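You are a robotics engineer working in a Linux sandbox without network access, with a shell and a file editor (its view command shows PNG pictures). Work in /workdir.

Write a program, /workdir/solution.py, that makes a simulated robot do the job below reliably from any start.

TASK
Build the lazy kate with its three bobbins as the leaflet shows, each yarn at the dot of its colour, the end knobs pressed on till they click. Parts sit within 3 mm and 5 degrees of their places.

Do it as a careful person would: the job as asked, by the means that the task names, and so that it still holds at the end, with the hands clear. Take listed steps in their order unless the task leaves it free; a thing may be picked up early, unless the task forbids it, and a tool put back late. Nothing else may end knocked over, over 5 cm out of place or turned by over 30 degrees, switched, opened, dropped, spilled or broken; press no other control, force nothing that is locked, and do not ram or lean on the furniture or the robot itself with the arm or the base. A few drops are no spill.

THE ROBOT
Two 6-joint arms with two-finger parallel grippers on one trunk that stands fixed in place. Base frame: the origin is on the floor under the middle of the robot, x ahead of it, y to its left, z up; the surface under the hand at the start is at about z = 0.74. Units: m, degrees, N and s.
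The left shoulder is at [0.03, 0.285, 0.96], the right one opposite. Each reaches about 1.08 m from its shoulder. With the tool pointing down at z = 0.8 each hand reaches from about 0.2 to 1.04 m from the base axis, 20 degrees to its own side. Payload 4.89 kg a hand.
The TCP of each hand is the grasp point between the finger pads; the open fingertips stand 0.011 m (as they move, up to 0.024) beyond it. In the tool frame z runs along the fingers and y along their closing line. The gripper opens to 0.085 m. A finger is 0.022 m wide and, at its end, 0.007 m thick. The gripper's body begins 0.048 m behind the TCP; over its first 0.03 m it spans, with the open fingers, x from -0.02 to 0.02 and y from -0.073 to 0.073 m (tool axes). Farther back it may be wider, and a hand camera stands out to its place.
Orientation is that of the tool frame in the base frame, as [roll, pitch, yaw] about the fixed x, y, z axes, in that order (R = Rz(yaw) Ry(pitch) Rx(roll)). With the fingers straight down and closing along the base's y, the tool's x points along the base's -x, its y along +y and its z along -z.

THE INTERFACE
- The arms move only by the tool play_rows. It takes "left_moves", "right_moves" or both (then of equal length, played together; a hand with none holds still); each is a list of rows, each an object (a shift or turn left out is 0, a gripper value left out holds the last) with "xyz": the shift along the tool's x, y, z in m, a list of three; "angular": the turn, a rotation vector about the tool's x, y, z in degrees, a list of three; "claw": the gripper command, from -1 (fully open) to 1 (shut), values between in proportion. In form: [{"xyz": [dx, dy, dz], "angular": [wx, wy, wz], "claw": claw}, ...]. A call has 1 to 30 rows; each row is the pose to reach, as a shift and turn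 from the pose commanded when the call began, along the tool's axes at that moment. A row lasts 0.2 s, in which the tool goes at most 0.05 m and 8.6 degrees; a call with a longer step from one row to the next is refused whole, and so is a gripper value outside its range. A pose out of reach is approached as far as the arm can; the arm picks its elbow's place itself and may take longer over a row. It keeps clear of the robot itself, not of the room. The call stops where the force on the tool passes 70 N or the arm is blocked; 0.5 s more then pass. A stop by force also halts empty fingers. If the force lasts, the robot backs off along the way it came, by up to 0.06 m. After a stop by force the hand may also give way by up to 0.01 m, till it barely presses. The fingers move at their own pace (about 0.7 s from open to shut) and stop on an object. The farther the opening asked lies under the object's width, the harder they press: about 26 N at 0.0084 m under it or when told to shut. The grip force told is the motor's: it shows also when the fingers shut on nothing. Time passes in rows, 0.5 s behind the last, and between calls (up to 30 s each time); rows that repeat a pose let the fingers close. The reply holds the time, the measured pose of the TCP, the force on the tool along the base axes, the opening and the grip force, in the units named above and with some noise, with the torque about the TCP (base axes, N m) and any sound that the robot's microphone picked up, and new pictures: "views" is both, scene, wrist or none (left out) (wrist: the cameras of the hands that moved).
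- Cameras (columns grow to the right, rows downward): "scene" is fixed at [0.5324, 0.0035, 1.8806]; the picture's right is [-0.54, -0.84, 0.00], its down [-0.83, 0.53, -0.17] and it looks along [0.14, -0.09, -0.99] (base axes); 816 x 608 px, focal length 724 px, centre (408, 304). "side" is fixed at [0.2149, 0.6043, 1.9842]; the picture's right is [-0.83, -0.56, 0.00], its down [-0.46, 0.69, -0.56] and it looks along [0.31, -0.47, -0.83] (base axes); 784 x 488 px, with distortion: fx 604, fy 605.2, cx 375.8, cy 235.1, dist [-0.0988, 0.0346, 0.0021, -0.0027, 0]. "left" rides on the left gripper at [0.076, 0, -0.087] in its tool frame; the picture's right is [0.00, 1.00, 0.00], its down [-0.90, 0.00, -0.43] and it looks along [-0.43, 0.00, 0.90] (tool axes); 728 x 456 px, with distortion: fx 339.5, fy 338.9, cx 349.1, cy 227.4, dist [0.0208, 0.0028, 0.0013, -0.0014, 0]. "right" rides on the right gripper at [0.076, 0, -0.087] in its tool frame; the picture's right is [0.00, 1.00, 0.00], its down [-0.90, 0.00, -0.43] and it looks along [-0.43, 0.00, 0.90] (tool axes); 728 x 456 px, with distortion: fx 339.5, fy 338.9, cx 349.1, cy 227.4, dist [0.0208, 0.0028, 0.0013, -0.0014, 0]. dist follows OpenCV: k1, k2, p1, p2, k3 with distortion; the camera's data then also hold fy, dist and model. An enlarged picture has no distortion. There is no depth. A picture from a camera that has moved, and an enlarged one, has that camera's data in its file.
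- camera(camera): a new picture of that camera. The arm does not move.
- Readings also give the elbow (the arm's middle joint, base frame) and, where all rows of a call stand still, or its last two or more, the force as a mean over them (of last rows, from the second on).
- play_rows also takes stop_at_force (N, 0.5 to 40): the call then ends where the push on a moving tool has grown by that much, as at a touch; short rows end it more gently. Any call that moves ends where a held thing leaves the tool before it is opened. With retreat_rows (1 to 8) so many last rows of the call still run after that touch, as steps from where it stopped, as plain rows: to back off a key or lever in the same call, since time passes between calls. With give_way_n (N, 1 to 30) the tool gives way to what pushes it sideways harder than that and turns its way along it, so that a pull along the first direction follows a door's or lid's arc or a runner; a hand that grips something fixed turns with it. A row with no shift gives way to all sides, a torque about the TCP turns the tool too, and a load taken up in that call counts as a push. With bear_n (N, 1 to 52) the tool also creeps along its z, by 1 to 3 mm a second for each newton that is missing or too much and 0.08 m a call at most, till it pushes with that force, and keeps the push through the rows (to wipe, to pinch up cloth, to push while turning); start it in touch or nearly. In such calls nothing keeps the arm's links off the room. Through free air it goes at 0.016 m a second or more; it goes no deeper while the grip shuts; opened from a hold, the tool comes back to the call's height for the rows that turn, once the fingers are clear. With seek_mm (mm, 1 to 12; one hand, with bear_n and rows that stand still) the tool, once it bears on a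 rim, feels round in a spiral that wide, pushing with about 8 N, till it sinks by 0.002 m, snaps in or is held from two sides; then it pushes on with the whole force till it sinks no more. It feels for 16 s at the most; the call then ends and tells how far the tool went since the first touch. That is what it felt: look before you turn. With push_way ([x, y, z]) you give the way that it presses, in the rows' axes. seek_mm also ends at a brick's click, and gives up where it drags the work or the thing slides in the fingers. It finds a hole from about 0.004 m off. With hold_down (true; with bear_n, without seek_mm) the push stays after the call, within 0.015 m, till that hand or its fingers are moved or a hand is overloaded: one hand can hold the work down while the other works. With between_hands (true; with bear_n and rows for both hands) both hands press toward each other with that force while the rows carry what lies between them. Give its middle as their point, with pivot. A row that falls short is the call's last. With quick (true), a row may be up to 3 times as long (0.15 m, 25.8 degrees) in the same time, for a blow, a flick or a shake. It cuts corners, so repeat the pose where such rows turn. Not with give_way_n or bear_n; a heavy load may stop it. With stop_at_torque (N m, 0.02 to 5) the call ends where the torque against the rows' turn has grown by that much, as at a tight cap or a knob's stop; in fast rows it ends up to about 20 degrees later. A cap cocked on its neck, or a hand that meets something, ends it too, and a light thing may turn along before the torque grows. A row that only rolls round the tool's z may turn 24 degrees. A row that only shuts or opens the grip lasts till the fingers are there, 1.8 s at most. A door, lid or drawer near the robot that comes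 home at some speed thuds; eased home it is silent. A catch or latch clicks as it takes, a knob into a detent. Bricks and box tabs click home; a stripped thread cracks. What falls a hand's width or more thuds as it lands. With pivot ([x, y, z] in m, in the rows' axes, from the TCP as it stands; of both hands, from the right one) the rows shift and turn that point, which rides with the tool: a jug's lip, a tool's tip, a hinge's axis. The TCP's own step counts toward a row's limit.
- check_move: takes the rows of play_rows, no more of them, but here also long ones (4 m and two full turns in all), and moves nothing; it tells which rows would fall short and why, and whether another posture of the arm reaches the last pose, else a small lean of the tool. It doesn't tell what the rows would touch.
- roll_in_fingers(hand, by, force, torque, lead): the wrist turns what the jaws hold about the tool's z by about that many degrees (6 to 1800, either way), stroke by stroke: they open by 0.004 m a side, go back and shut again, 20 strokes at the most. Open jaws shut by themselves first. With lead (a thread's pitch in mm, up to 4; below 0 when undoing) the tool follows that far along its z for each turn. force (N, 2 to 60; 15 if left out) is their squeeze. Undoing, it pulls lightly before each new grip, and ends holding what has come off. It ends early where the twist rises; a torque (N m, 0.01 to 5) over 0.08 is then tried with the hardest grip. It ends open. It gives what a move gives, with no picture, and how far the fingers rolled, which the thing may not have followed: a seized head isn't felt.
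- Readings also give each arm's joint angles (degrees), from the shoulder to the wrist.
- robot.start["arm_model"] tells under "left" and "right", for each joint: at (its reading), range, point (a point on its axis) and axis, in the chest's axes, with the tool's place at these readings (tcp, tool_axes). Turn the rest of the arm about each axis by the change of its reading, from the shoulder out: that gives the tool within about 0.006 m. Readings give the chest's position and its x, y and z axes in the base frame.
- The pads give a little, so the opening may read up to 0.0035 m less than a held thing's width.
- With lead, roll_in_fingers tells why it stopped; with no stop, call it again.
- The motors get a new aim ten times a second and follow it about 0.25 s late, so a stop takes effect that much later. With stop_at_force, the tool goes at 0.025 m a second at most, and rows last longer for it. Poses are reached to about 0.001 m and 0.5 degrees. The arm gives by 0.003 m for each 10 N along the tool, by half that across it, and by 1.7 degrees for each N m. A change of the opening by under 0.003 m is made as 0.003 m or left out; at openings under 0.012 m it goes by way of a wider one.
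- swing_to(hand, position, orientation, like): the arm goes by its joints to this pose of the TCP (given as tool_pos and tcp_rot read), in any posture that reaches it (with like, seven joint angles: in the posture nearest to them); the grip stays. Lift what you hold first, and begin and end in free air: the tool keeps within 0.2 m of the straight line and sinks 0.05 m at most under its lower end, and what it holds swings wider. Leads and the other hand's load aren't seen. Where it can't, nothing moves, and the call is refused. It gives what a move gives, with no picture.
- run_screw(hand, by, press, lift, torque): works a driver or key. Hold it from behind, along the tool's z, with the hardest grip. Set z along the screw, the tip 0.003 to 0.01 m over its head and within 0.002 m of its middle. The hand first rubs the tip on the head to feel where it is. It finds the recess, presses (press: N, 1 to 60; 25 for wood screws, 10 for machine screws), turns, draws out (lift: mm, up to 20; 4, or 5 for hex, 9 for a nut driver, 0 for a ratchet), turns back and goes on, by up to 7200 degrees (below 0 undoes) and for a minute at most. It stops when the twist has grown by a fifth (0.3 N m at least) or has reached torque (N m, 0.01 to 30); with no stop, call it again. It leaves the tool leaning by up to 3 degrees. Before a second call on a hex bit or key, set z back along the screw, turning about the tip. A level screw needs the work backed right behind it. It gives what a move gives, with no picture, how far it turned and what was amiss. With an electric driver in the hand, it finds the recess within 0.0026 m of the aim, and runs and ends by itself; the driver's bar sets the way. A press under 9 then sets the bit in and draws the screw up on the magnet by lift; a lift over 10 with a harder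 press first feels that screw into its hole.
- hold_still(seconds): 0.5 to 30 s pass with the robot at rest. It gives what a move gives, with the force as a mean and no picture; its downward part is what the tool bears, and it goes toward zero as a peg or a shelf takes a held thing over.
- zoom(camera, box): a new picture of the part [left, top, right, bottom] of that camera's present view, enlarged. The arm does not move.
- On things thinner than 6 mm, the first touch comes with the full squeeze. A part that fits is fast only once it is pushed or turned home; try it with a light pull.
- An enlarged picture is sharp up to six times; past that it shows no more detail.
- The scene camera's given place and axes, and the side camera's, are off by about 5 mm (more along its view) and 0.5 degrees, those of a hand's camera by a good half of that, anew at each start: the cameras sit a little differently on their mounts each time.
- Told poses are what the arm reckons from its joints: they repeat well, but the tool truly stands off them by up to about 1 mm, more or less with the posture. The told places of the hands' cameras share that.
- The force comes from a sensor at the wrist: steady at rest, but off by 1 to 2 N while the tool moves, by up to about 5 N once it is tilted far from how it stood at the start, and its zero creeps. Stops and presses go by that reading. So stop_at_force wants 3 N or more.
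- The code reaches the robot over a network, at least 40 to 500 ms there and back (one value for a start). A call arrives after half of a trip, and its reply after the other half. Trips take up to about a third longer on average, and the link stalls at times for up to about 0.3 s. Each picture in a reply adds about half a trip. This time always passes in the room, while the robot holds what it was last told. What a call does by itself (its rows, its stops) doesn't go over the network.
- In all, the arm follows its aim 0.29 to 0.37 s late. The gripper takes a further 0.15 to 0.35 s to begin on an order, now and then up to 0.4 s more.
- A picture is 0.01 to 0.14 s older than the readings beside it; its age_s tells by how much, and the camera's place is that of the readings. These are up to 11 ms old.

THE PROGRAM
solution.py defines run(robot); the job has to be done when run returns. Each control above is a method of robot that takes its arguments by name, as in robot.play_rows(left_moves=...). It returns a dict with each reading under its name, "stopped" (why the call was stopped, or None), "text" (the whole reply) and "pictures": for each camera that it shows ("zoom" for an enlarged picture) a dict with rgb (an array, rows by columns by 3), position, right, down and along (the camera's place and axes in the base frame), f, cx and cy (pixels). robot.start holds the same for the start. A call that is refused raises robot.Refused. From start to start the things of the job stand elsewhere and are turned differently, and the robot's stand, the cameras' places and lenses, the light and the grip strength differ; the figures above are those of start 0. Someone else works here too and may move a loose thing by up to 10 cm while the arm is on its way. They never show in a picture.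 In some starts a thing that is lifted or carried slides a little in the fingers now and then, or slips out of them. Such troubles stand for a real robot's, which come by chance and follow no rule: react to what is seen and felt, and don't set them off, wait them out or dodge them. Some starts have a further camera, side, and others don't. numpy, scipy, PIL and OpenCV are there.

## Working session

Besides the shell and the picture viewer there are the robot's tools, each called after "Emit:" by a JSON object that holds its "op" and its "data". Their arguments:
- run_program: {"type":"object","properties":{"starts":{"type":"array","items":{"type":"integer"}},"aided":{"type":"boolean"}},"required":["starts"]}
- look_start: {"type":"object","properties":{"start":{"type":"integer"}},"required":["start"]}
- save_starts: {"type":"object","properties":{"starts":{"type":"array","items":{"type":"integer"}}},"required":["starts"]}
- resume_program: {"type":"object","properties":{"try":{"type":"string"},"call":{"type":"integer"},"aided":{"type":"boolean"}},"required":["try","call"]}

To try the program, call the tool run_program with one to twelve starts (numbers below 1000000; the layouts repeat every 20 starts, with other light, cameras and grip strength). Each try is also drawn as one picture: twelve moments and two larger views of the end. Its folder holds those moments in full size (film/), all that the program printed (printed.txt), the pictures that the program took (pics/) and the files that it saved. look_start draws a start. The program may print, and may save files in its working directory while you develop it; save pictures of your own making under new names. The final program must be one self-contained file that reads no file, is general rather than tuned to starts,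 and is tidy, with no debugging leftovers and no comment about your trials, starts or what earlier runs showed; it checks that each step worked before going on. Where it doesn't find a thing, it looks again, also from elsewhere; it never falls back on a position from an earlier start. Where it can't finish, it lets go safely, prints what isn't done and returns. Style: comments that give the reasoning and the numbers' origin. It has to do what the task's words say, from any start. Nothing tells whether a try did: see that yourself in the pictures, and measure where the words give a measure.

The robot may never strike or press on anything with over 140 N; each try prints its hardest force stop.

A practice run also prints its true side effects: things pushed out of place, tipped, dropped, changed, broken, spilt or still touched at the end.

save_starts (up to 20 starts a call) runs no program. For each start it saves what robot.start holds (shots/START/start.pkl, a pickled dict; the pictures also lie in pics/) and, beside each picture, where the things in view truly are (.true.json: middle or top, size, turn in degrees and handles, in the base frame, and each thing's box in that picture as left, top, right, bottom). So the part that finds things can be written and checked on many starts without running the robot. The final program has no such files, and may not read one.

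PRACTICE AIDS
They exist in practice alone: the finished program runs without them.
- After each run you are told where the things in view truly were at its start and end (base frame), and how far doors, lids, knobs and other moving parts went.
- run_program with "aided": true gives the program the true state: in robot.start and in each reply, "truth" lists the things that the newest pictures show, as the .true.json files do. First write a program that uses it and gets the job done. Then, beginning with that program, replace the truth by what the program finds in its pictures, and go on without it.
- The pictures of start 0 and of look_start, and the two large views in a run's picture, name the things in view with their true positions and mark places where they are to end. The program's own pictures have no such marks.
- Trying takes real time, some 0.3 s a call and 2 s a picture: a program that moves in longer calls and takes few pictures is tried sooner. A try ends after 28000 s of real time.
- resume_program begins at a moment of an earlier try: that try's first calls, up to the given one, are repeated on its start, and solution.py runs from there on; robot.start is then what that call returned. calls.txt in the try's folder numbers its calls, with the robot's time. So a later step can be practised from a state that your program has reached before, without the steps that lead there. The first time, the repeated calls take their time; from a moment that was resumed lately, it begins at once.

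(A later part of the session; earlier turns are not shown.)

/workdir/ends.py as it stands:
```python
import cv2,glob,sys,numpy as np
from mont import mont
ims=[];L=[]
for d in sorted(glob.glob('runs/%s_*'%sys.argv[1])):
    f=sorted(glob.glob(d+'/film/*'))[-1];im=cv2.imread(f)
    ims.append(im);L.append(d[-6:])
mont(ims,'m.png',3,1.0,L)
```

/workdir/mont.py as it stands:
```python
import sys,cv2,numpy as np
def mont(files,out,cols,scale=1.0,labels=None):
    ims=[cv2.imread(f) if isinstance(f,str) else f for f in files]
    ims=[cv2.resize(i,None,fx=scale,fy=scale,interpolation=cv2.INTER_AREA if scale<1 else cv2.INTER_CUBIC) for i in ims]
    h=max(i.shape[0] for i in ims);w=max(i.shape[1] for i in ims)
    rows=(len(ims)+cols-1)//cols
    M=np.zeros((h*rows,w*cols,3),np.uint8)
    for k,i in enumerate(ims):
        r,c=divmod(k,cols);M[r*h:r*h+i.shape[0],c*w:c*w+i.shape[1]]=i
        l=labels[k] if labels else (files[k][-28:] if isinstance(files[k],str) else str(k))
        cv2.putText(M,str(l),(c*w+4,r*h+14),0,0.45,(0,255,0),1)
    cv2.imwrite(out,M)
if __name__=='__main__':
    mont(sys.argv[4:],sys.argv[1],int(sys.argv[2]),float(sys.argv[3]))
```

Emit:
{"op": "run_program", "data": {"starts": [452,453,454,455,456,457,458,459,444,445,446,447]}}

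```text
start 452: the program ran to its end; ended at 654 s after 364 calls; force stops 0; side effects: none; picture: runs/062_start452/film.png
truly, at the start (base frame, m): lazy kate base middle [0.609, -0.049, 0.756], turned -24.0 degrees; steel rod middle [0.558, 0.19, 0.822], turned -94.0 degrees; brake washer middle [0.577, 0.239, 0.772], turned -94.0 degrees; grooved whorl middle [0.572, -0.268, 0.759], turned -89.0 degrees; wound core middle [0.732, -0.319, 0.787], turned -155.0 degrees; bobbin flange middle [0.659, -0.266, 0.757], turned -89.0 degrees; steel rod middle [0.613, 0.186, 0.822], turned -94.0 degrees; brake washer middle [0.647, 0.234, 0.772], turned -94.0 degrees; grooved whorl middle [0.574, -0.355, 0.759], turned -89.0 degrees; wound core middle [0.843, -0.415, 0.775], turned -85.0 degrees; bobbin flange middle [0.661, -0.353, 0.757], turned -89.0 degrees; steel rod middle [0.668, 0.182, 0.822], turned -94.0 degrees; brake washer middle [0.717, 0.229, 0.772], turned -94.0 degrees; grooved whorl middle [0.576, -0.442, 0.759], turned -89.0 degrees; wound core middle [0.748, -0.244, 0.787], turned -72.0 degrees; bobbin flange middle [0.663, -0.44, 0.757], turned -89.0 degrees
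truly, at the end (base frame, m): lazy kate base middle [0.609, -0.049, 0.756], turned -24.0 degrees; steel rod middle [0.611, -0.043, 0.827], turned -100.0 degrees; brake washer middle [0.525, -0.005, 0.777], turned -95.0 degrees; grooved whorl middle [0.524, -0.005, 0.789], turned -79.0 degrees; wound core middle [0.525, -0.005, 0.831], turned -156.0 degrees; bobbin flange middle [0.525, -0.004, 0.871], turned -89.0 degrees; steel rod middle [0.698, -0.082, 0.827], turned -95.0 degrees; brake washer middle [0.611, -0.044, 0.777], turned -96.0 degrees; grooved whorl middle [0.611, -0.044, 0.789], turned -132.0 degrees; wound core middle [0.611, -0.043, 0.831], turned -84.0 degrees; bobbin flange middle [0.611, -0.043, 0.871], turned -88.0 degrees; steel rod middle [0.524, -0.005, 0.827], turned -97.0 degrees; brake washer middle [0.698, -0.083, 0.777], turned -113.0 degrees; grooved whorl middle [0.698, -0.082, 0.789], turned -79.0 degrees; wound core middle [0.698, -0.082, 0.831], turned -74.0 degrees; bobbin flange middle [0.698, -0.082, 0.871], turned -88.0 degrees
The lazy kate is built.

start 453: the program ran to its end; ended at 722 s after 380 calls; force stops 0; side effects: none; picture: runs/062_start453/film.png
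truly, at the start (base frame, m): lazy kate base middle [0.625, -0.088, 0.756], turned -175.0 degrees; steel rod middle [0.596, 0.156, 0.822], turned -84.0 degrees; brake washer middle [0.606, 0.208, 0.772], turned -84.0 degrees; grooved whorl middle [0.581, -0.254, 0.759], turned 13.0 degrees; wound core middle [0.747, -0.365, 0.787], turned -90.0 degrees; bobbin flange middle [0.66, -0.278, 0.757], turned -90.0 degrees; steel rod middle [0.651, 0.162, 0.822], turned -84.0 degrees; brake washer middle [0.675, 0.215, 0.772], turned -84.0 degrees; grooved whorl middle [0.573, -0.365, 0.759], turned -90.0 degrees; wound core middle [0.831, -0.472, 0.775], turned 11.0 degrees; bobbin flange middle [0.66, -0.365, 0.757], turned -90.0 degrees; steel rod middle [0.705, 0.167, 0.822], turned -84.0 degrees; brake washer middle [0.745, 0.223, 0.772], turned -84.0 degrees; grooved whorl middle [0.551, -0.461, 0.759], turned -145.0 degrees; wound core middle [0.756, -0.164, 0.761], turned -178.0 degrees; bobbin flange middle [0.66, -0.452, 0.757], turned -90.0 degrees
truly, at the end (base frame, m): lazy kate base middle [0.625, -0.088, 0.756], turned -175.0 degrees; steel rod middle [0.721, -0.086, 0.827], turned -84.0 degrees; brake washer middle [0.626, -0.094, 0.777], turned -78.0 degrees; grooved whorl middle [0.626, -0.094, 0.789], turned 31.0 degrees; wound core middle [0.721, -0.086, 0.831], turned -90.0 degrees; bobbin flange middle [0.626, -0.094, 0.871], turned -90.0 degrees; steel rod middle [0.531, -0.101, 0.827], turned -85.0 degrees; brake washer middle [0.531, -0.101, 0.777], turned -72.0 degrees; grooved whorl middle [0.72, -0.087, 0.789], turned -165.0 degrees; wound core middle [0.626, -0.094, 0.831], turned 12.0 degrees; bobbin flange middle [0.532, -0.101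, 0.871], turned -89.0 degrees; steel rod middle [0.626, -0.094, 0.827], turned -84.0 degrees; brake washer middle [0.721, -0.087, 0.777], turned -111.0 degrees; grooved whorl middle [0.531, -0.101, 0.789], turned -142.0 degrees; wound core middle [0.531, -0.101, 0.831], turned -156.0 degrees; bobbin flange middle [0.721, -0.086, 0.871], turned -90.0 degrees
Setback: the whorl is not where it was
The lazy kate is built.

start 454: the program ran to its end; ended at 617 s after 358 calls; force stops 0; side effects: none; picture: runs/062_start454/film.png
truly, at the start (base frame, m): lazy kate base middle [0.714, 0.122, 0.756], turned 169.0 degrees; steel rod middle [0.608, 0.334, 0.822], turned -105.0 degrees; brake washer middle [0.636, 0.379, 0.772], turned -105.0 degrees; grooved whorl middle [0.619, -0.188, 0.759], turned -90.0 degrees; wound core middle [0.793, -0.276, 0.787], turned -90.0 degrees; bobbin flange middle [0.706, -0.189, 0.757], turned -90.0 degrees; steel rod middle [0.661, 0.32, 0.822], turned -105.0 degrees; brake washer middle [0.703, 0.361, 0.772], turned -105.0 degrees; grooved whorl middle [0.619, -0.275, 0.759], turned -90.0 degrees; wound core middle [0.886, -0.391, 0.775], turned 62.0 degrees; bobbin flange middle [0.706, -0.276, 0.757], turned -90.0 degrees; steel rod middle [0.714, 0.305, 0.822], turned -105.0 degrees; brake washer middle [0.771, 0.343, 0.772], turned -105.0 degrees; grooved whorl middle [0.598, -0.356, 0.759], turned 41.0 degrees; wound core middle [0.793, -0.189, 0.787], turned -90.0 degrees; bobbin flange middle [0.705, -0.363, 0.757], turned -90.0 degrees
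truly, at the end (base frame, m): lazy kate base middle [0.714, 0.122, 0.756], turned 169.0 degrees; steel rod middle [0.713, 0.116, 0.827], turned -107.0 degrees; brake washer middle [0.62, 0.135, 0.777], turned -119.0 degrees; grooved whorl middle [0.713, 0.116, 0.789], turned -120.0 degrees; wound core middle [0.807, 0.098, 0.831], turned -90.0 degrees; bobbin flange middle [0.713, 0.116, 0.871], turned -120.0 degrees; steel rod middle [0.806, 0.097, 0.827], turned -106.0 degrees; brake washer middle [0.713, 0.116, 0.777], turned -118.0 degrees; grooved whorl middle [0.807, 0.097, 0.789], turned -73.0 degrees; wound core middle [0.713, 0.116, 0.831], turned 2.0 degrees; bobbin flange middle [0.62, 0.135, 0.871], turned -91.0 degrees; steel rod middle [0.62, 0.135, 0.827], turned -106.0 degrees; brake washer middle [0.806, 0.097, 0.777], turned -114.0 degrees; grooved whorl middle [0.62, 0.135, 0.789], turned 49.0 degrees; wound core middle [0.62, 0.135, 0.831], turned -91.0 degrees; bobbin flange middle [0.807, 0.098, 0.871], turned 180.0 degrees
The lazy kate is built.

start 455: the program ran to its end; ended at 816 s after 391 calls; force stops 0; side effects: none; picture: runs/062_start455/film.png
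truly, at the start (base frame, m): lazy kate base middle [0.713, -0.066, 0.756], turned -39.0 degrees; steel rod middle [0.678, 0.147, 0.822], turned -84.0 degrees; brake washer middle [0.688, 0.2, 0.772], turned -84.0 degrees; grooved whorl middle [0.671, -0.291, 0.759], turned -87.0 degrees; wound core middle [0.871, -0.398, 0.787], turned 88.0 degrees; bobbin flange middle [0.772, -0.253, 0.757], turned -179.0 degrees; steel rod middle [0.733, 0.153, 0.822], turned -84.0 degrees; brake washer middle [0.757, 0.207, 0.772], turned -84.0 degrees; grooved whorl middle [0.676, -0.378, 0.759], turned -87.0 degrees; wound core middle [0.923, -0.464, 0.775], turned -149.0 degrees; bobbin flange middle [0.792, -0.372, 0.757], turned -31.0 degrees; steel rod middle [0.788, 0.159, 0.822], turned -84.0 degrees; brake washer middle [0.827, 0.215, 0.772], turned -84.0 degrees; grooved whorl middle [0.68, -0.465, 0.759], turned -87.0 degrees; wound core middle [0.845, -0.283, 0.787], turned -87.0 degrees; bobbin flange middle [0.767, -0.461, 0.757], turned -87.0 degrees
truly, at the end (base frame, m): lazy kate base middle [0.713, -0.066, 0.756], turned -39.0 degrees; steel rod middle [0.644, 0.0, 0.827], turned -84.0 degrees; brake washer middle [0.643, -0.001, 0.777], turned -81.0 degrees; grooved whorl middle [0.791, -0.121, 0.789], turned -86.0 degrees; wound core middle [0.644, -0.001, 0.831], turned 77.0 degrees; bobbin flange middle [0.791, -0.121, 0.871], turned -170.0 degrees; steel rod middle [0.791, -0.121, 0.827], turned -84.0 degrees; brake washer middle [0.717, -0.061, 0.777], turned -80.0 degrees; grooved whorl middle [0.717, -0.061, 0.789], turned -85.0 degrees; wound core middle [0.717, -0.061, 0.831], turned -149.0 degrees; bobbin flange middle [0.718, -0.06,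 0.871], turned -42.0 degrees; steel rod middle [0.717, -0.061, 0.827], turned -84.0 degrees; brake washer middle [0.791, -0.121, 0.777], turned 16.0 degrees; grooved whorl middle [0.644, -0.001, 0.789], turned -86.0 degrees; wound core middle [0.791, -0.121, 0.831], turned -87.0 degrees; bobbin flange middle [0.644, -0.001, 0.871], turned -81.0 degrees
Setback: the flange has left the fingers
The lazy kate is built.

start 456: the program ran to its end; ended at 630 s after 359 calls; force stops 0; side effects: none; picture: runs/062_start456/film.png
truly, at the start (base frame, m): lazy kate base middle [0.719, -0.014, 0.756], turned -55.0 degrees; steel rod middle [0.627, 0.232, 0.822], turned -100.0 degrees; brake washer middle [0.651, 0.28, 0.772], turned -100.0 degrees; grooved whorl middle [0.62, -0.268, 0.759], turned -91.0 degrees; wound core middle [0.792, -0.359, 0.787], turned -91.0 degrees; bobbin flange middle [0.707, -0.27, 0.757], turned -91.0 degrees; steel rod middle [0.682, 0.223, 0.822], turned -100.0 degrees; brake washer middle [0.72, 0.268, 0.772], turned -100.0 degrees; grooved whorl middle [0.618, -0.355, 0.759], turned -91.0 degrees; wound core middle [0.879, -0.394, 0.775], turned -19.0 degrees; bobbin flange middle [0.697, -0.362, 0.757], turned 157.0 degrees; steel rod middle [0.736, 0.213, 0.822], turned -100.0 degrees; brake washer middle [0.789, 0.255, 0.772], turned -100.0 degrees; grooved whorl middle [0.587, -0.46, 0.759], turned 125.0 degrees; wound core middle [0.794, -0.272, 0.787], turned -91.0 degrees; bobbin flange middle [0.753, -0.46, 0.757], turned 19.0 degrees
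truly, at the end (base frame, m): lazy kate base middle [0.719, -0.014, 0.756], turned -55.0 degrees; steel rod middle [0.669, 0.067, 0.827], turned -100.0 degrees; brake washer middle [0.779, -0.088, 0.777], turned -105.0 degrees; grooved whorl middle [0.779, -0.088, 0.789], turned -102.0 degrees; wound core middle [0.669, 0.067, 0.831], turned -91.0 degrees; bobbin flange middle [0.724, -0.011, 0.871], turned -92.0 degrees; steel rod middle [0.724, -0.011, 0.827], turned -100.0 degrees; brake washer middle [0.723, -0.011, 0.777], turned -112.0 degrees; grooved whorl middle [0.723, -0.011, 0.789], turned -92.0 degrees; wound core middle [0.724, -0.011, 0.831], turned -19.0 degrees; bobbin flange middle [0.779, -0.088, 0.871], turned 157.0 degrees; steel rod middle [0.779, -0.088, 0.827], turned -101.0 degrees; brake washer middle [0.669, 0.066, 0.777], turned -110.0 degrees; grooved whorl middle [0.669, 0.067, 0.789], turned 128.0 degrees; wound core middle [0.779, -0.088, 0.831], turned -97.0 degrees; bobbin flange middle [0.669, 0.067, 0.871], turned 14.0 degrees
The lazy kate is built.

start 457: the program ran to its end; ended at 858 s after 423 calls; force stops 0; side effects: none; picture: runs/062_start457/film.png
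truly, at the start (base frame, m): lazy kate base middle [0.756, 0.019, 0.756], turned 162.0 degrees; steel rod middle [0.645, 0.284, 0.822], turned -109.0 degrees; brake washer middle [0.675, 0.328, 0.772], turned -109.0 degrees; grooved whorl middle [0.669, -0.136, 0.759], turned -4.0 degrees; wound core middle [0.847, -0.288, 0.787], turned -33.0 degrees; bobbin flange middle [0.76, -0.178, 0.757], turned -90.0 degrees; steel rod middle [0.697, 0.267, 0.822], turned -109.0 degrees; brake washer middle [0.742, 0.306, 0.772], turned -109.0 degrees; grooved whorl middle [0.673, -0.265, 0.759], turned -90.0 degrees; wound core middle [0.946, -0.34, 0.775], turned -139.0 degrees; bobbin flange middle [0.76, -0.265, 0.757], turned -90.0 degrees; steel rod middle [0.749, 0.249, 0.822], turned -109.0 degrees; brake washer middle [0.808, 0.283, 0.772], turned -109.0 degrees; grooved whorl middle [0.661, -0.345, 0.759], turned -117.0 degrees; wound core middle [0.847, -0.178, 0.787], turned -90.0 degrees; bobbin flange middle [0.76, -0.352, 0.757], turned -90.0 degrees
truly, at the end (base frame, m): lazy kate base middle [0.756, 0.019, 0.756], turned 162.0 degrees; steel rod middle [0.844, -0.017, 0.827], turned -100.0 degrees; brake washer middle [0.664, 0.043, 0.777], turned -112.0 degrees; grooved whorl middle [0.664, 0.044, 0.789], turned -7.0 degrees; wound core middle [0.844, -0.017, 0.831], turned -32.0 degrees; bobbin flange middle [0.844, -0.017, 0.871], turned -91.0 degrees; steel rod middle [0.664, 0.044, 0.827], turned -108.0 degrees; brake washer middle [0.844, -0.017, 0.777], turned -143.0 degrees; grooved whorl middle [0.754, 0.013, 0.789], turned -81.0 degrees; wound core middle [0.754, 0.013, 0.831], turned -169.0 degrees; bobbin flange middle [0.754, 0.013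, 0.871], turned -90.0 degrees; steel rod middle [0.754, 0.014, 0.827], turned -108.0 degrees; brake washer middle [0.754, 0.014, 0.777], turned -124.0 degrees; grooved whorl middle [0.844, -0.017, 0.789], turned -128.0 degrees; wound core middle [0.664, 0.044, 0.831], turned -90.0 degrees; bobbin flange middle [0.664, 0.044, 0.871], turned -90.0 degrees
Setback: the rod has left the fingers
Setback: the whorl is not where it was
The lazy kate is built.

start 458: the program ran to its end; ended at 829 s after 483 calls; force stops 0; side effects: none; picture: runs/062_start458/film.png
truly, at the start (base frame, m): lazy kate base middle [0.654, -0.068, 0.756], turned -174.0 degrees; steel rod middle [0.541, 0.307, 0.822], turned -116.0 degrees; brake washer middle [0.577, 0.346, 0.772], turned -116.0 degrees; grooved whorl middle [0.573, -0.226, 0.759], turned -90.0 degrees; wound core middle [0.747, -0.313, 0.787], turned -90.0 degrees; bobbin flange middle [0.66, -0.226, 0.757], turned -90.0 degrees; steel rod middle [0.59, 0.282, 0.822], turned -116.0 degrees; brake washer middle [0.639, 0.315, 0.772], turned -116.0 degrees; grooved whorl middle [0.573, -0.313, 0.759], turned -90.0 degrees; wound core middle [0.854, -0.377, 0.76], turned -86.0 degrees; bobbin flange middle [0.66, -0.313, 0.757], turned -90.0 degrees; steel rod middle [0.639, 0.258, 0.822], turned -116.0 degrees; brake washer middle [0.702, 0.284, 0.772], turned -116.0 degrees; grooved whorl middle [0.581, -0.423, 0.759], turned -176.0 degrees; wound core middle [0.747, -0.226, 0.787], turned -90.0 degrees; bobbin flange middle [0.661, -0.4, 0.757], turned -90.0 degrees
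truly, at the end (base frame, m): lazy kate base middle [0.654, -0.068, 0.756], turned -174.0 degrees; steel rod middle [0.655, -0.074, 0.827], turned -118.0 degrees; brake washer middle [0.56, -0.084, 0.777], turned -109.0 degrees; grooved whorl middle [0.655, -0.074, 0.789], turned -78.0 degrees; wound core middle [0.75, -0.065, 0.831], turned -91.0 degrees; bobbin flange middle [0.75, -0.065, 0.871], turned -91.0 degrees; steel rod middle [0.561, -0.083, 0.827], turned -41.0 degrees; brake washer middle [0.749, -0.065, 0.777], turned -78.0 degrees; grooved whorl middle [0.749, -0.065, 0.789], turned -78.0 degrees; wound core middle [0.655, -0.074, 0.831], turned -166.0 degrees; bobbin flange middle [0.656, -0.074, 0.871], turned -90.0 degrees; steel rod middle [0.75, -0.065, 0.827], turned -117.0 degrees; brake washer middle [0.655, -0.074, 0.777], turned -102.0 degrees; grooved whorl middle [0.56, -0.084, 0.789], turned -169.0 degrees; wound core middle [0.561, -0.083, 0.831], turned -91.0 degrees; bobbin flange middle [0.561, -0.083, 0.871], turned -91.0 degrees
Setback: the rod has left the fingers
Setback: the rod is not where it was
Setback: the rod is not where it was
The lazy kate is built.

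start 459: the program ran to its end; ended at 673 s after 375 calls; force stops 0; side effects: none; picture: runs/062_start459/film.png
truly, at the start (base frame, m): lazy kate base middle [0.657, -0.083, 0.756], turned -39.0 degrees; steel rod middle [0.601, 0.147, 0.822], turned -88.0 degrees; brake washer middle [0.614, 0.199, 0.772], turned -88.0 degrees; grooved whorl middle [0.573, -0.278, 0.759], turned -90.0 degrees; wound core middle [0.747, -0.365, 0.787], turned -90.0 degrees; bobbin flange middle [0.676, -0.285, 0.757], turned -163.0 degrees; steel rod middle [0.656, 0.15, 0.822], turned -88.0 degrees; brake washer middle [0.684, 0.202, 0.772], turned -88.0 degrees; grooved whorl middle [0.573, -0.365, 0.759], turned -90.0 degrees; wound core middle [0.781, -0.484, 0.787], turned 138.0 degrees; bobbin flange middle [0.66, -0.365, 0.757], turned -90.0 degrees; steel rod middle [0.711, 0.152, 0.822], turned -88.0 degrees; brake washer middle [0.754, 0.205, 0.772], turned -88.0 degrees; grooved whorl middle [0.523, -0.466, 0.757], turned 144.0 degrees; wound core middle [0.747, -0.278, 0.787], turned -90.0 degrees; bobbin flange middle [0.66, -0.452, 0.757], turned -90.0 degrees
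truly, at the end (base frame, m): lazy kate base middle [0.657, -0.083, 0.756], turned -39.0 degrees; steel rod middle [0.661, -0.078, 0.827], turned -88.0 degrees; brake washer middle [0.734, -0.138, 0.777], turned -110.0 degrees; grooved whorl middle [0.661, -0.078, 0.789], turned -88.0 degrees; wound core middle [0.587, -0.018, 0.831], turned -90.0 degrees; bobbin flange middle [0.587, -0.018, 0.871], turned 177.0 degrees; steel rod middle [0.587, -0.018, 0.827], turned -88.0 degrees; brake washer middle [0.587, -0.018, 0.777], turned -86.0 degrees; grooved whorl middle [0.587, -0.018, 0.789], turned -90.0 degrees; wound core middle [0.66, -0.078, 0.831], turned 139.0 degrees; bobbin flange middle [0.734, -0.138, 0.871], turned -90.0 degrees; steel rod middle [0.734, -0.138, 0.827], turned -90.0 degrees; brake washer middle [0.661, -0.078, 0.777], turned -84.0 degrees; grooved whorl middle [0.734, -0.138, 0.789], turned 145.0 degrees; wound core middle [0.734, -0.138, 0.831], turned -90.0 degrees; bobbin flange middle [0.661, -0.078, 0.871], turned -90.0 degrees
Setback: the washer is not where it was
The lazy kate is built.

start 444: the program ran to its end; ended at 713 s after 368 calls; force stops 0; side effects: none; picture: runs/062_start444/film.png
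truly, at the start (base frame, m): lazy kate base middle [0.645, 0.035, 0.756], turned 25.0 degrees; steel rod middle [0.588, 0.259, 0.822], turned -74.0 degrees; brake washer middle [0.588, 0.312, 0.772], turned -74.0 degrees; grooved whorl middle [0.573, -0.178, 0.759], turned -90.0 degrees; wound core middle [0.747, -0.265, 0.787], turned -90.0 degrees; bobbin flange middle [0.672, -0.164, 0.757], turned 60.0 degrees; steel rod middle [0.64, 0.274, 0.822], turned -74.0 degrees; brake washer middle [0.655, 0.331, 0.772], turned -74.0 degrees; grooved whorl middle [0.573, -0.265, 0.759], turned -90.0 degrees; wound core middle [0.783, -0.389, 0.787], turned 173.0 degrees; bobbin flange middle [0.66, -0.265, 0.757], turned -90.0 degrees; steel rod middle [0.693, 0.289, 0.822], turned -74.0 degrees; brake washer middle [0.723, 0.351, 0.772], turned -74.0 degrees; grooved whorl middle [0.584, -0.361, 0.759], turned 16.0 degrees; wound core middle [0.747, -0.178, 0.787], turned -90.0 degrees; bobbin flange middle [0.673, -0.375, 0.757], turned 12.0 degrees
truly, at the end (base frame, m): lazy kate base middle [0.645, 0.035, 0.756], turned 25.0 degrees; steel rod middle [0.729, 0.08, 0.827], turned -74.0 degrees; brake washer middle [0.643, 0.041, 0.777], turned -76.0 degrees; grooved whorl middle [0.729, 0.08, 0.789], turned -91.0 degrees; wound core middle [0.556, 0.001, 0.831], turned -90.0 degrees; bobbin flange middle [0.729, 0.08, 0.871], turned 60.0 degrees; steel rod middle [0.556, 0.001, 0.827], turned -76.0 degrees; brake washer middle [0.729, 0.08, 0.777], turned -61.0 degrees; grooved whorl middle [0.643, 0.041, 0.789], turned -107.0 degrees; wound core middle [0.643, 0.04, 0.831], turned 172.0 degrees; bobbin flange middle [0.643, 0.041, 0.871], turned -90.0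 degrees; steel rod middle [0.642, 0.041, 0.827], turned -75.0 degrees; brake washer middle [0.556, 0.001, 0.777], turned -59.0 degrees; grooved whorl middle [0.556, 0.001, 0.789], turned 9.0 degrees; wound core middle [0.729, 0.08, 0.831], turned -150.0 degrees; bobbin flange middle [0.556, 0.001, 0.871], turned 15.0 degrees
The lazy kate is built.

start 445: the program ran to its end; ended at 657 s after 372 calls; force stops 0; side effects: none; picture: runs/062_start445/film.png
truly, at the start (base frame, m): lazy kate base middle [0.66, 0.03, 0.756], turned -39.0 degrees; steel rod middle [0.625, 0.254, 0.822], turned -85.0 degrees; brake washer middle [0.635, 0.306, 0.772], turned -85.0 degrees; grooved whorl middle [0.616, -0.19, 0.759], turned -88.0 degrees; wound core middle [0.803, -0.33, 0.787], turned -53.0 degrees; bobbin flange middle [0.72, -0.174, 0.757], turned -3.0 degrees; steel rod middle [0.679, 0.259, 0.822], turned -85.0 degrees; brake washer middle [0.704, 0.313, 0.772], turned -85.0 degrees; grooved whorl middle [0.62, -0.277, 0.759], turned -88.0 degrees; wound core middle [0.891, -0.323, 0.775], turned 74.0 degrees; bobbin flange middle [0.707, -0.25, 0.757], turned -83.0 degrees; steel rod middle [0.734, 0.264, 0.822], turned -85.0 degrees; brake washer middle [0.774, 0.319, 0.772], turned -85.0 degrees; grooved whorl middle [0.624, -0.383, 0.759], turned 121.0 degrees; wound core middle [0.79, -0.183, 0.787], turned -88.0 degrees; bobbin flange middle [0.71, -0.36, 0.757], turned -88.0 degrees
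truly, at the end (base frame, m): lazy kate base middle [0.66, 0.03, 0.756], turned -39.0 degrees; steel rod middle [0.59, 0.095, 0.827], turned -84.0 degrees; brake washer middle [0.737, -0.025, 0.777], turned -81.0 degrees; grooved whorl middle [0.737, -0.025, 0.789], turned -86.0 degrees; wound core middle [0.591, 0.095, 0.831], turned -53.0 degrees; bobbin flange middle [0.738, -0.025, 0.871], turned -3.0 degrees; steel rod middle [0.738, -0.025, 0.827], turned -85.0 degrees; brake washer middle [0.664, 0.035, 0.777], turned -73.0 degrees; grooved whorl middle [0.664, 0.035, 0.789], turned -86.0 degrees; wound core middle [0.664, 0.035, 0.831], turned 75.0 degrees; bobbin flange middle [0.591, 0.095, 0.871], turned -103.0 degrees; steel rod middle [0.664, 0.035, 0.827], turned -85.0 degrees; brake washer middle [0.59, 0.095, 0.777], turned -81.0 degrees; grooved whorl middle [0.591, 0.095, 0.789], turned 122.0 degrees; wound core middle [0.737, -0.025, 0.831], turned -87.0 degrees; bobbin flange middle [0.664, 0.035, 0.871], turned -88.0 degrees
The lazy kate is built.

start 446: the program ran to its end; ended at 779 s after 389 calls; force stops 0; side effects: none; picture: runs/062_start446/film.png
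truly, at the start (base frame, m): lazy kate base middle [0.742, -0.006, 0.756], turned -10.0 degrees; steel rod middle [0.668, 0.227, 0.822], turned -75.0 degrees; brake washer middle [0.669, 0.28, 0.772], turned -75.0 degrees; grooved whorl middle [0.674, -0.202, 0.759], turned -93.0 degrees; wound core middle [0.879, -0.351, 0.787], turned -76.0 degrees; bobbin flange middle [0.761, -0.222, 0.757], turned -93.0 degrees; steel rod middle [0.721, 0.241, 0.822], turned -75.0 degrees; brake washer middle [0.737, 0.298, 0.772], turned -75.0 degrees; grooved whorl middle [0.669, -0.289, 0.759], turned -93.0 degrees; wound core middle [0.94, -0.417, 0.76], turned 91.0 degrees; bobbin flange middle [0.756, -0.293, 0.757], turned -93.0 degrees; steel rod middle [0.774, 0.255, 0.822], turned -75.0 degrees; brake washer middle [0.805, 0.316, 0.772], turned -75.0 degrees; grooved whorl middle [0.632, -0.378, 0.759], turned -24.0 degrees; wound core middle [0.847, -0.211, 0.787], turned -93.0 degrees; bobbin flange middle [0.795, -0.417, 0.757], turned -26.0 degrees
truly, at the end (base frame, m): lazy kate base middle [0.742, -0.006, 0.756], turned -10.0 degrees; steel rod middle [0.837, -0.017, 0.827], turned -75.0 degrees; brake washer middle [0.65, 0.017, 0.777], turned -63.0 degrees; grooved whorl middle [0.837, -0.016, 0.789], turned -96.0 degrees; wound core middle [0.65, 0.017, 0.831], turned -76.0 degrees; bobbin flange middle [0.837, -0.017, 0.871], turned -93.0 degrees; steel rod middle [0.649, 0.017, 0.827], turned -75.0 degrees; brake washer middle [0.743, 0.0, 0.777], turned -65.0 degrees; grooved whorl middle [0.743, 0.0, 0.789], turned -96.0 degrees; wound core middle [0.743, 0.0, 0.831], turned 104.0 degrees; bobbin flange middle [0.743, 0.0, 0.871], turned -133.0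 degrees; steel rod middle [0.743, 0.0, 0.827], turned -75.0 degrees; brake washer middle [0.837, -0.017, 0.777], turned -64.0 degrees; grooved whorl middle [0.65, 0.017, 0.789], turned -19.0 degrees; wound core middle [0.837, -0.017, 0.831], turned -93.0 degrees; bobbin flange middle [0.65, 0.017, 0.871], turned -25.0 degrees
The lazy kate is built.

start 447: the program ran to its end; ended at 646 s after 362 calls; force stops 0; side effects: none; picture: runs/062_start447/film.png
truly, at the start (base frame, m): lazy kate base middle [0.628, -0.019, 0.756], turned 5.0 degrees; steel rod middle [0.525, 0.217, 0.822], turned -97.0 degrees; brake washer middle [0.546, 0.266, 0.772], turned -97.0 degrees; grooved whorl middle [0.578, -0.192, 0.759], turned -16.0 degrees; wound core middle [0.747, -0.315, 0.787], turned -90.0 degrees; bobbin flange middle [0.66, -0.228, 0.757], turned -90.0 degrees; steel rod middle [0.579, 0.21, 0.822], turned -97.0 degrees; brake washer middle [0.615, 0.257, 0.772], turned -97.0 degrees; grooved whorl middle [0.57, -0.281, 0.759], turned -27.0 degrees; wound core middle [0.821, -0.399, 0.775], turned 17.0 degrees; bobbin flange middle [0.672, -0.328, 0.757], turned -134.0 degrees; steel rod middle [0.634, 0.203, 0.822], turned -97.0 degrees; brake washer middle [0.685, 0.248, 0.772], turned -97.0 degrees; grooved whorl middle [0.535, -0.396, 0.759], turned -119.0 degrees; wound core middle [0.728, -0.232, 0.787], turned -5.0 degrees; bobbin flange middle [0.664, -0.434, 0.757], turned 47.0 degrees
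truly, at the end (base frame, m): lazy kate base middle [0.628, -0.019, 0.756], turned 5.0 degrees; steel rod middle [0.722, -0.005, 0.827], turned -96.0 degrees; brake washer middle [0.722, -0.005, 0.777], turned -108.0 degrees; grooved whorl middle [0.722, -0.005, 0.789], turned -14.0 degrees; wound core middle [0.533, -0.021, 0.831], turned -90.0 degrees; bobbin flange middle [0.722, -0.005, 0.871], turned -90.0 degrees; steel rod middle [0.628, -0.013, 0.827], turned -98.0 degrees; brake washer middle [0.533, -0.021, 0.777], turned -107.0 degrees; grooved whorl middle [0.533, -0.021, 0.789], turned -26.0 degrees; wound core middle [0.628, -0.013, 0.831], turned 17.0 degrees; bobbin flange middle [0.533, -0.021, 0.871], turned -134.0 degrees; steel rod middle [0.533, -0.021, 0.827], turned -96.0 degrees; brake washer middle [0.628, -0.013, 0.777], turned -102.0 degrees; grooved whorl middle [0.628, -0.013, 0.789], turned -117.0 degrees; wound core middle [0.722, -0.005, 0.831], turned -5.0 degrees; bobbin flange middle [0.628, -0.013, 0.871], turned 44.0 degrees
The lazy kate is built.
```

```bash
cd /workdir && python ends.py 062
```

```text
(no output)
```

View /workdir/m.png

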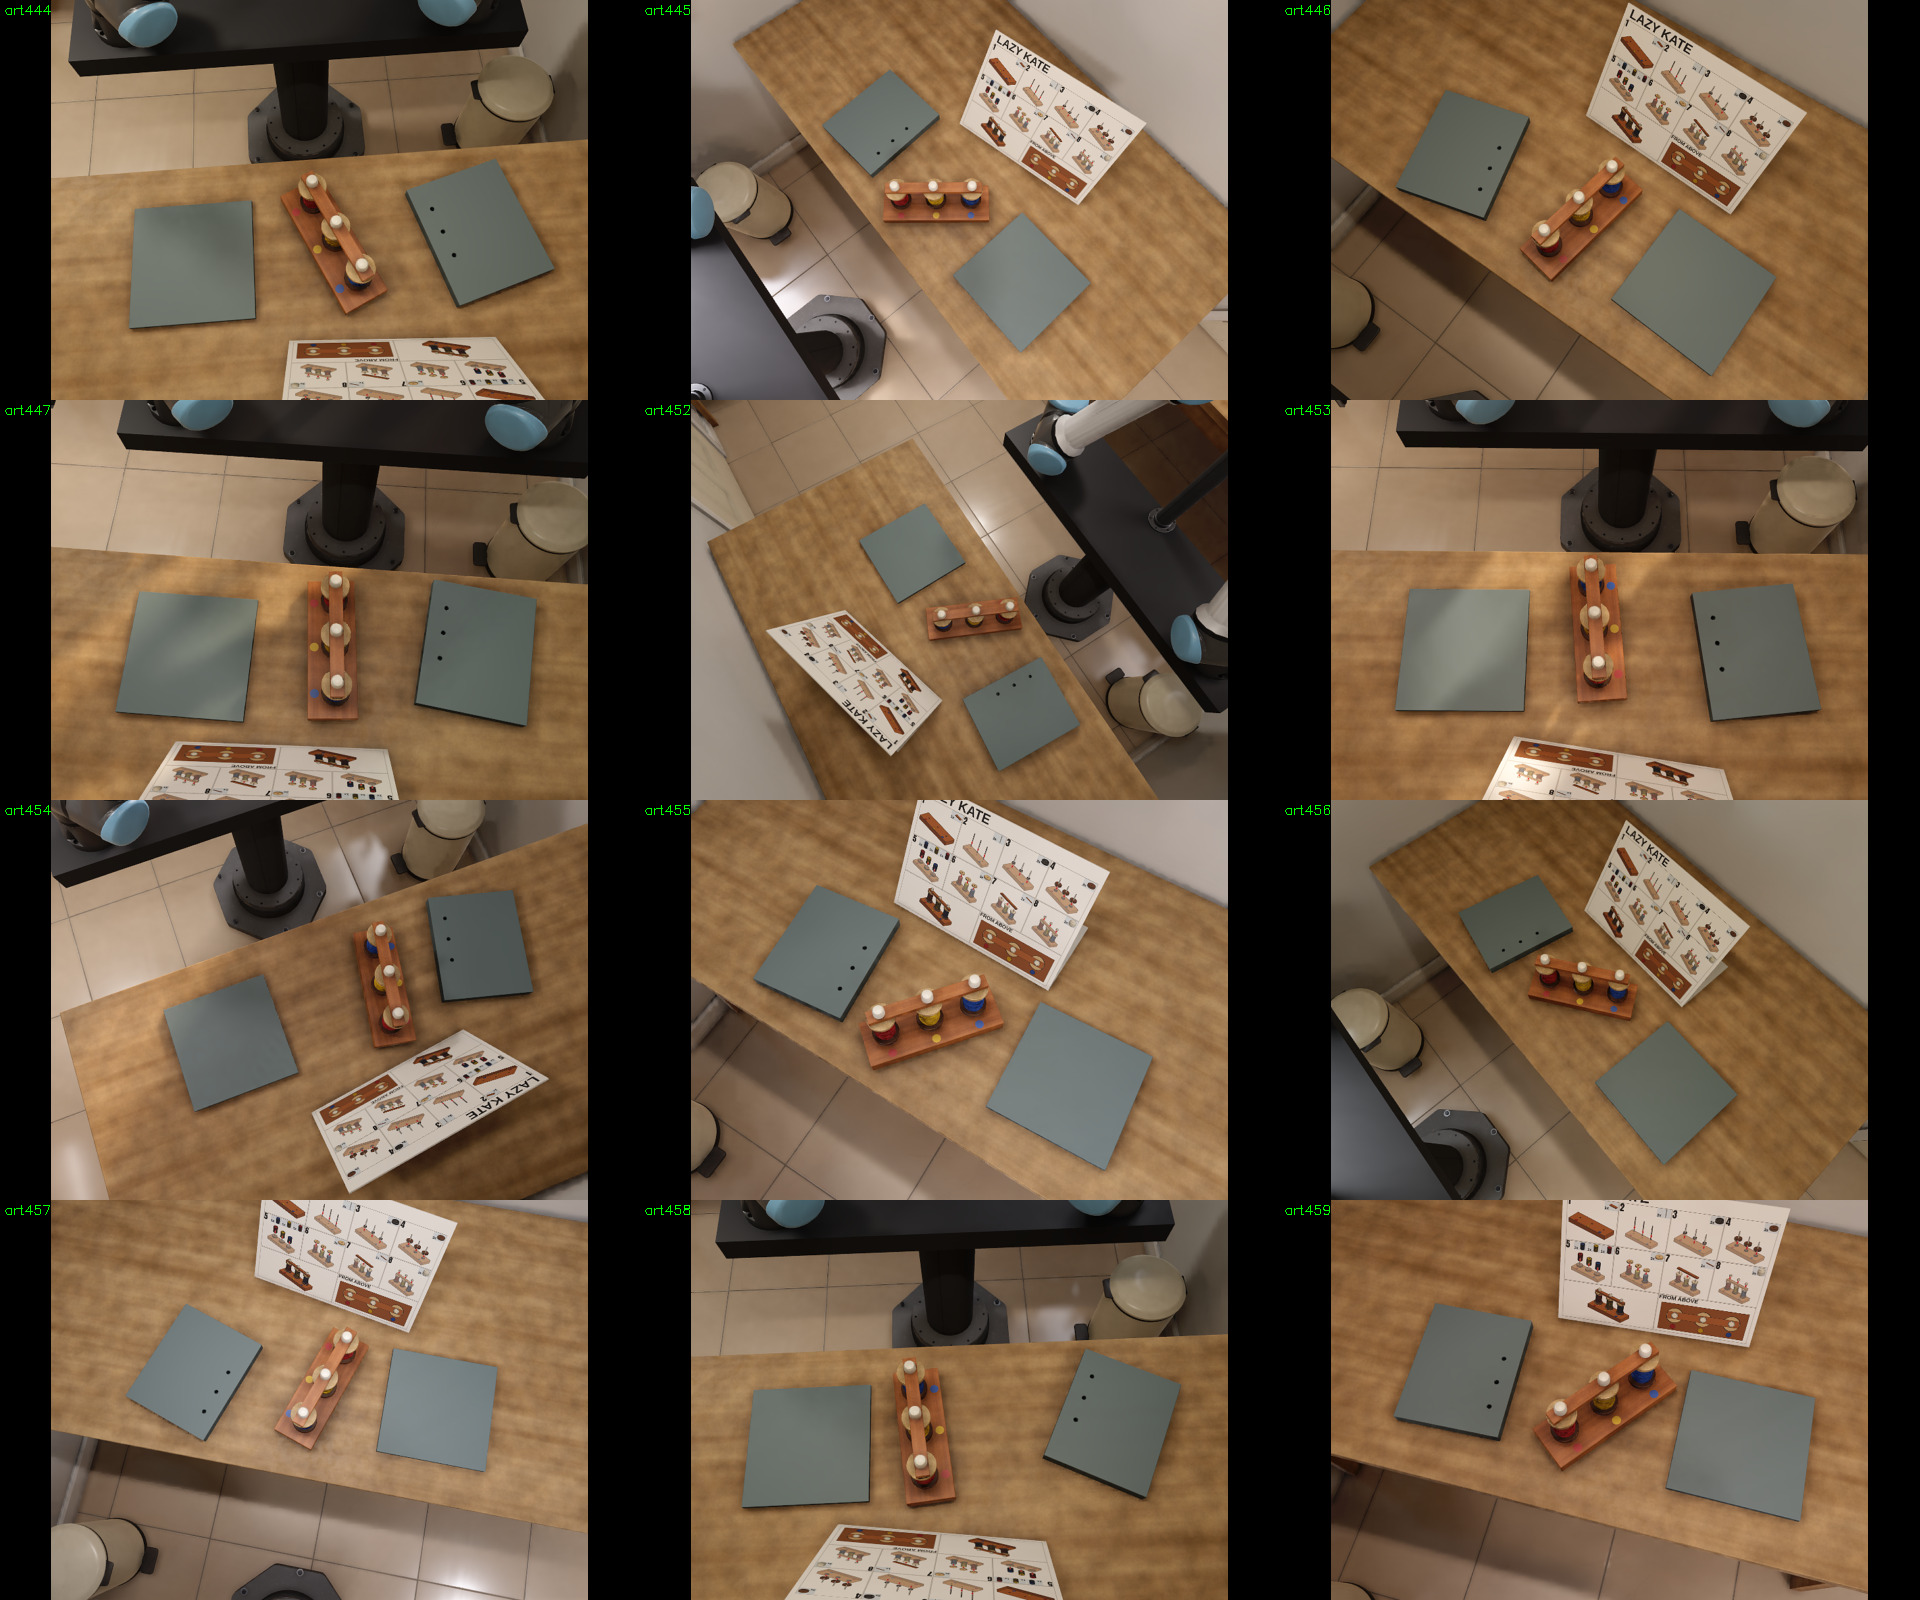

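View /workdir/runs/062_start458/film.png

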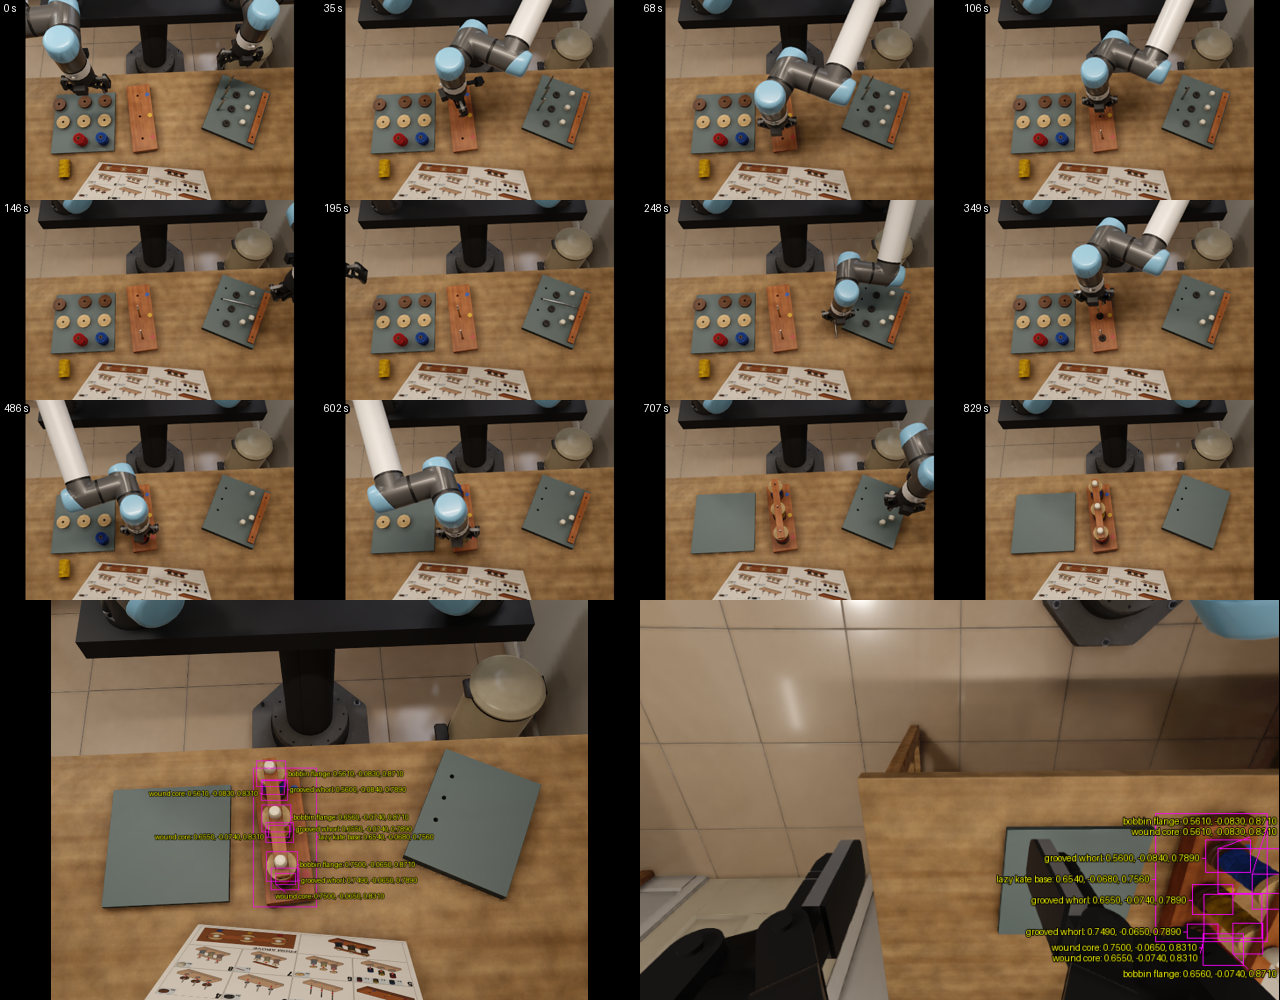

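```bash
cd /workdir && awk '$2>130 && $2<250' runs/062_start458/calls.txt | tr '\n' ';'; echo; ls runs/062_start458/pics/*.png | sed -n 24,62p | xargs -n1 basename | tr '\n' ' '; grep -n -A14 "DROPPED" runs/061_start425/log.txt | cut -c1-420 | head -30
```

```text
67 130.1 s play_rows;68 130.1 s camera;69 136.2 s play_rows;70 136.3 s zoom;71 138.9 s play_rows;72 139.0 s zoom;73 143.2 s play_rows;74 143.5 s check_move;75 146.2 s play_rows;76 146.2 s zoom;77 149.9 s play_rows;78 150.0 s camera;79 156.3 s play_rows;80 156.4 s zoom;81 159.6 s play_rows;82 159.7 s zoom;83 162.3 s play_rows;84 162.4 s zoom;85 166.9 s play_rows;86 167.1 s check_move;87 169.6 s play_rows;88 169.7 s zoom;89 173.1 s play_rows;90 173.2 s camera;91 178.2 s play_rows;92 178.3 s camera;93 181.3 s play_rows;94 181.4 s camera;95 184.7 s play_rows;96 184.7 s camera;97 187.7 s play_rows;98 187.8 s camera;99 192.4 s play_rows;100 194.9 s play_rows;101 195.0 s camera;102 198.0 s play_rows;103 198.1 s camera;104 201.2 s play_rows;105 201.3 s camera;106 205.1 s play_rows;107 205.1 s camera;108 208.7 s play_rows;109 208.8 s zoom;110 211.4 s play_rows;111 211.5 s zoom;112 215.3 s play_rows;113 215.6 s check_move;114 219.3 s play_rows;115 220.6 s play_rows;116 220.7 s zoom;117 222.6 s play_rows;118 222.6 s zoom;119 223.1 s check_move;120 225.2 s play_rows;121 226.7 s play_rows;122 228.2 s play_rows;123 229.1 s check_move;124 235.2 s play_rows;125 237.6 s play_rows;126 240.5 s play_rows;127 241.0 s check_move;128 242.1 s play_rows;129 243.4 s play_rows;130 243.5 s zoom;131 245.3 s play_rows;132 245.4 s zoom;133 245.8 s check_move;134 247.9 s play_rows;135 249.4 s play_rows;
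075_zoom.png 078_zoom.png 087_scene.png 089_zoom.png 092_zoom.png 096_zoom.png 099_scene.png 101_zoom.png 104_zoom.png 106_zoom.png 111_zoom.png 113_scene.png 115_left.png 117_left.png 120_left.png 122_left.png 126_right.png 128_right.png 130_right.png 132_right.png 135_zoom.png 137_zoom.png 143_zoom.png 145_zoom.png 158_zoom.png 160_zoom.png 176_zoom.png 179_zoom.png 188_zoom.png 192_zoom.png 195_zoom.png 201_zoom.png 202_zoom.png 207_zoom.png 210_zoom.png 214_zoom.png 219_zoom.png 220_zoom.png 225_zoom.png 108:DROPPED at [0.66  0.16  0.765]
109-!! pick (test) dropped
110-!! add (test) dropped
111-   l 131.3 fly [0.33 0.55 1.12] e [-0.7  0.  -1.2] [-0.  -0.3  0. ] F [0.6, 0.5, -0.3] w 0.0396 {'opening': None} 
112-    look_round base [0.659 0.031 0.756] 1.00 | rod [0.589 0.096 0.827] 1.00 | thick tray [0.692 0.336 0.754] 0.45 | thin tray [ 0.706 -0.271  0.746] 0.33 | rod [0.73  0.195 0.744] 0.60 L | rod [0.65  0.408 0.822] -0.00 | rod [0.705 0.413 0.822] -0.00 | rod [0.76  0.418 0.822] -0.01 | rod [0.734 0.265 0.822] 0.33 | rod [0.679 0.26  0.822] 0.15 | rod [0.624 0.255 0.822] 0.15 | washer [0.774 0.32  0.773] 0.59 | wash
113-== add ['rod', 1]
114-    options left yaw 24 lean 0 rating 8.0 gap 12.6
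115-    options right yaw 24 lean 0 rating 8.0 gap 12.6
116-    options left yaw 24 lean 0 rating 8.0 gap 12.6
117-   l 138.9 fly [0.6798 0.1723 0.9538] e [ 0.1  0.  -1. ] [ 0.1 -0.1  0. ] F [0.5, 0.5, 0.1] w 0.0195 {'opening': np.float64(0.02)} 
118-   l 140.3 locate_lying_rod [0.7083 0.1083 0.9534] e [-0.7 -0.  -0.2] [ 0.1 -0.   0. ] F [0.0, 1.2, 0.2] w 0.0195  
119-    look locate_lying_rod call 71
120-    streak [[0.6663, 0.1657, 0.7441], [0.7914, 0.2214, 0.7441]] [1.22 2.55]
121-   l 142.4 locate_lying_rod [0.6514 0.2362 0.9534] e [ 0.5 -0.1  0.1] [-0.  -0.1  0.1] F [0.5, -0.1, -0.1] w 0.0195  
122-    look locate_lying_rod call 73
```

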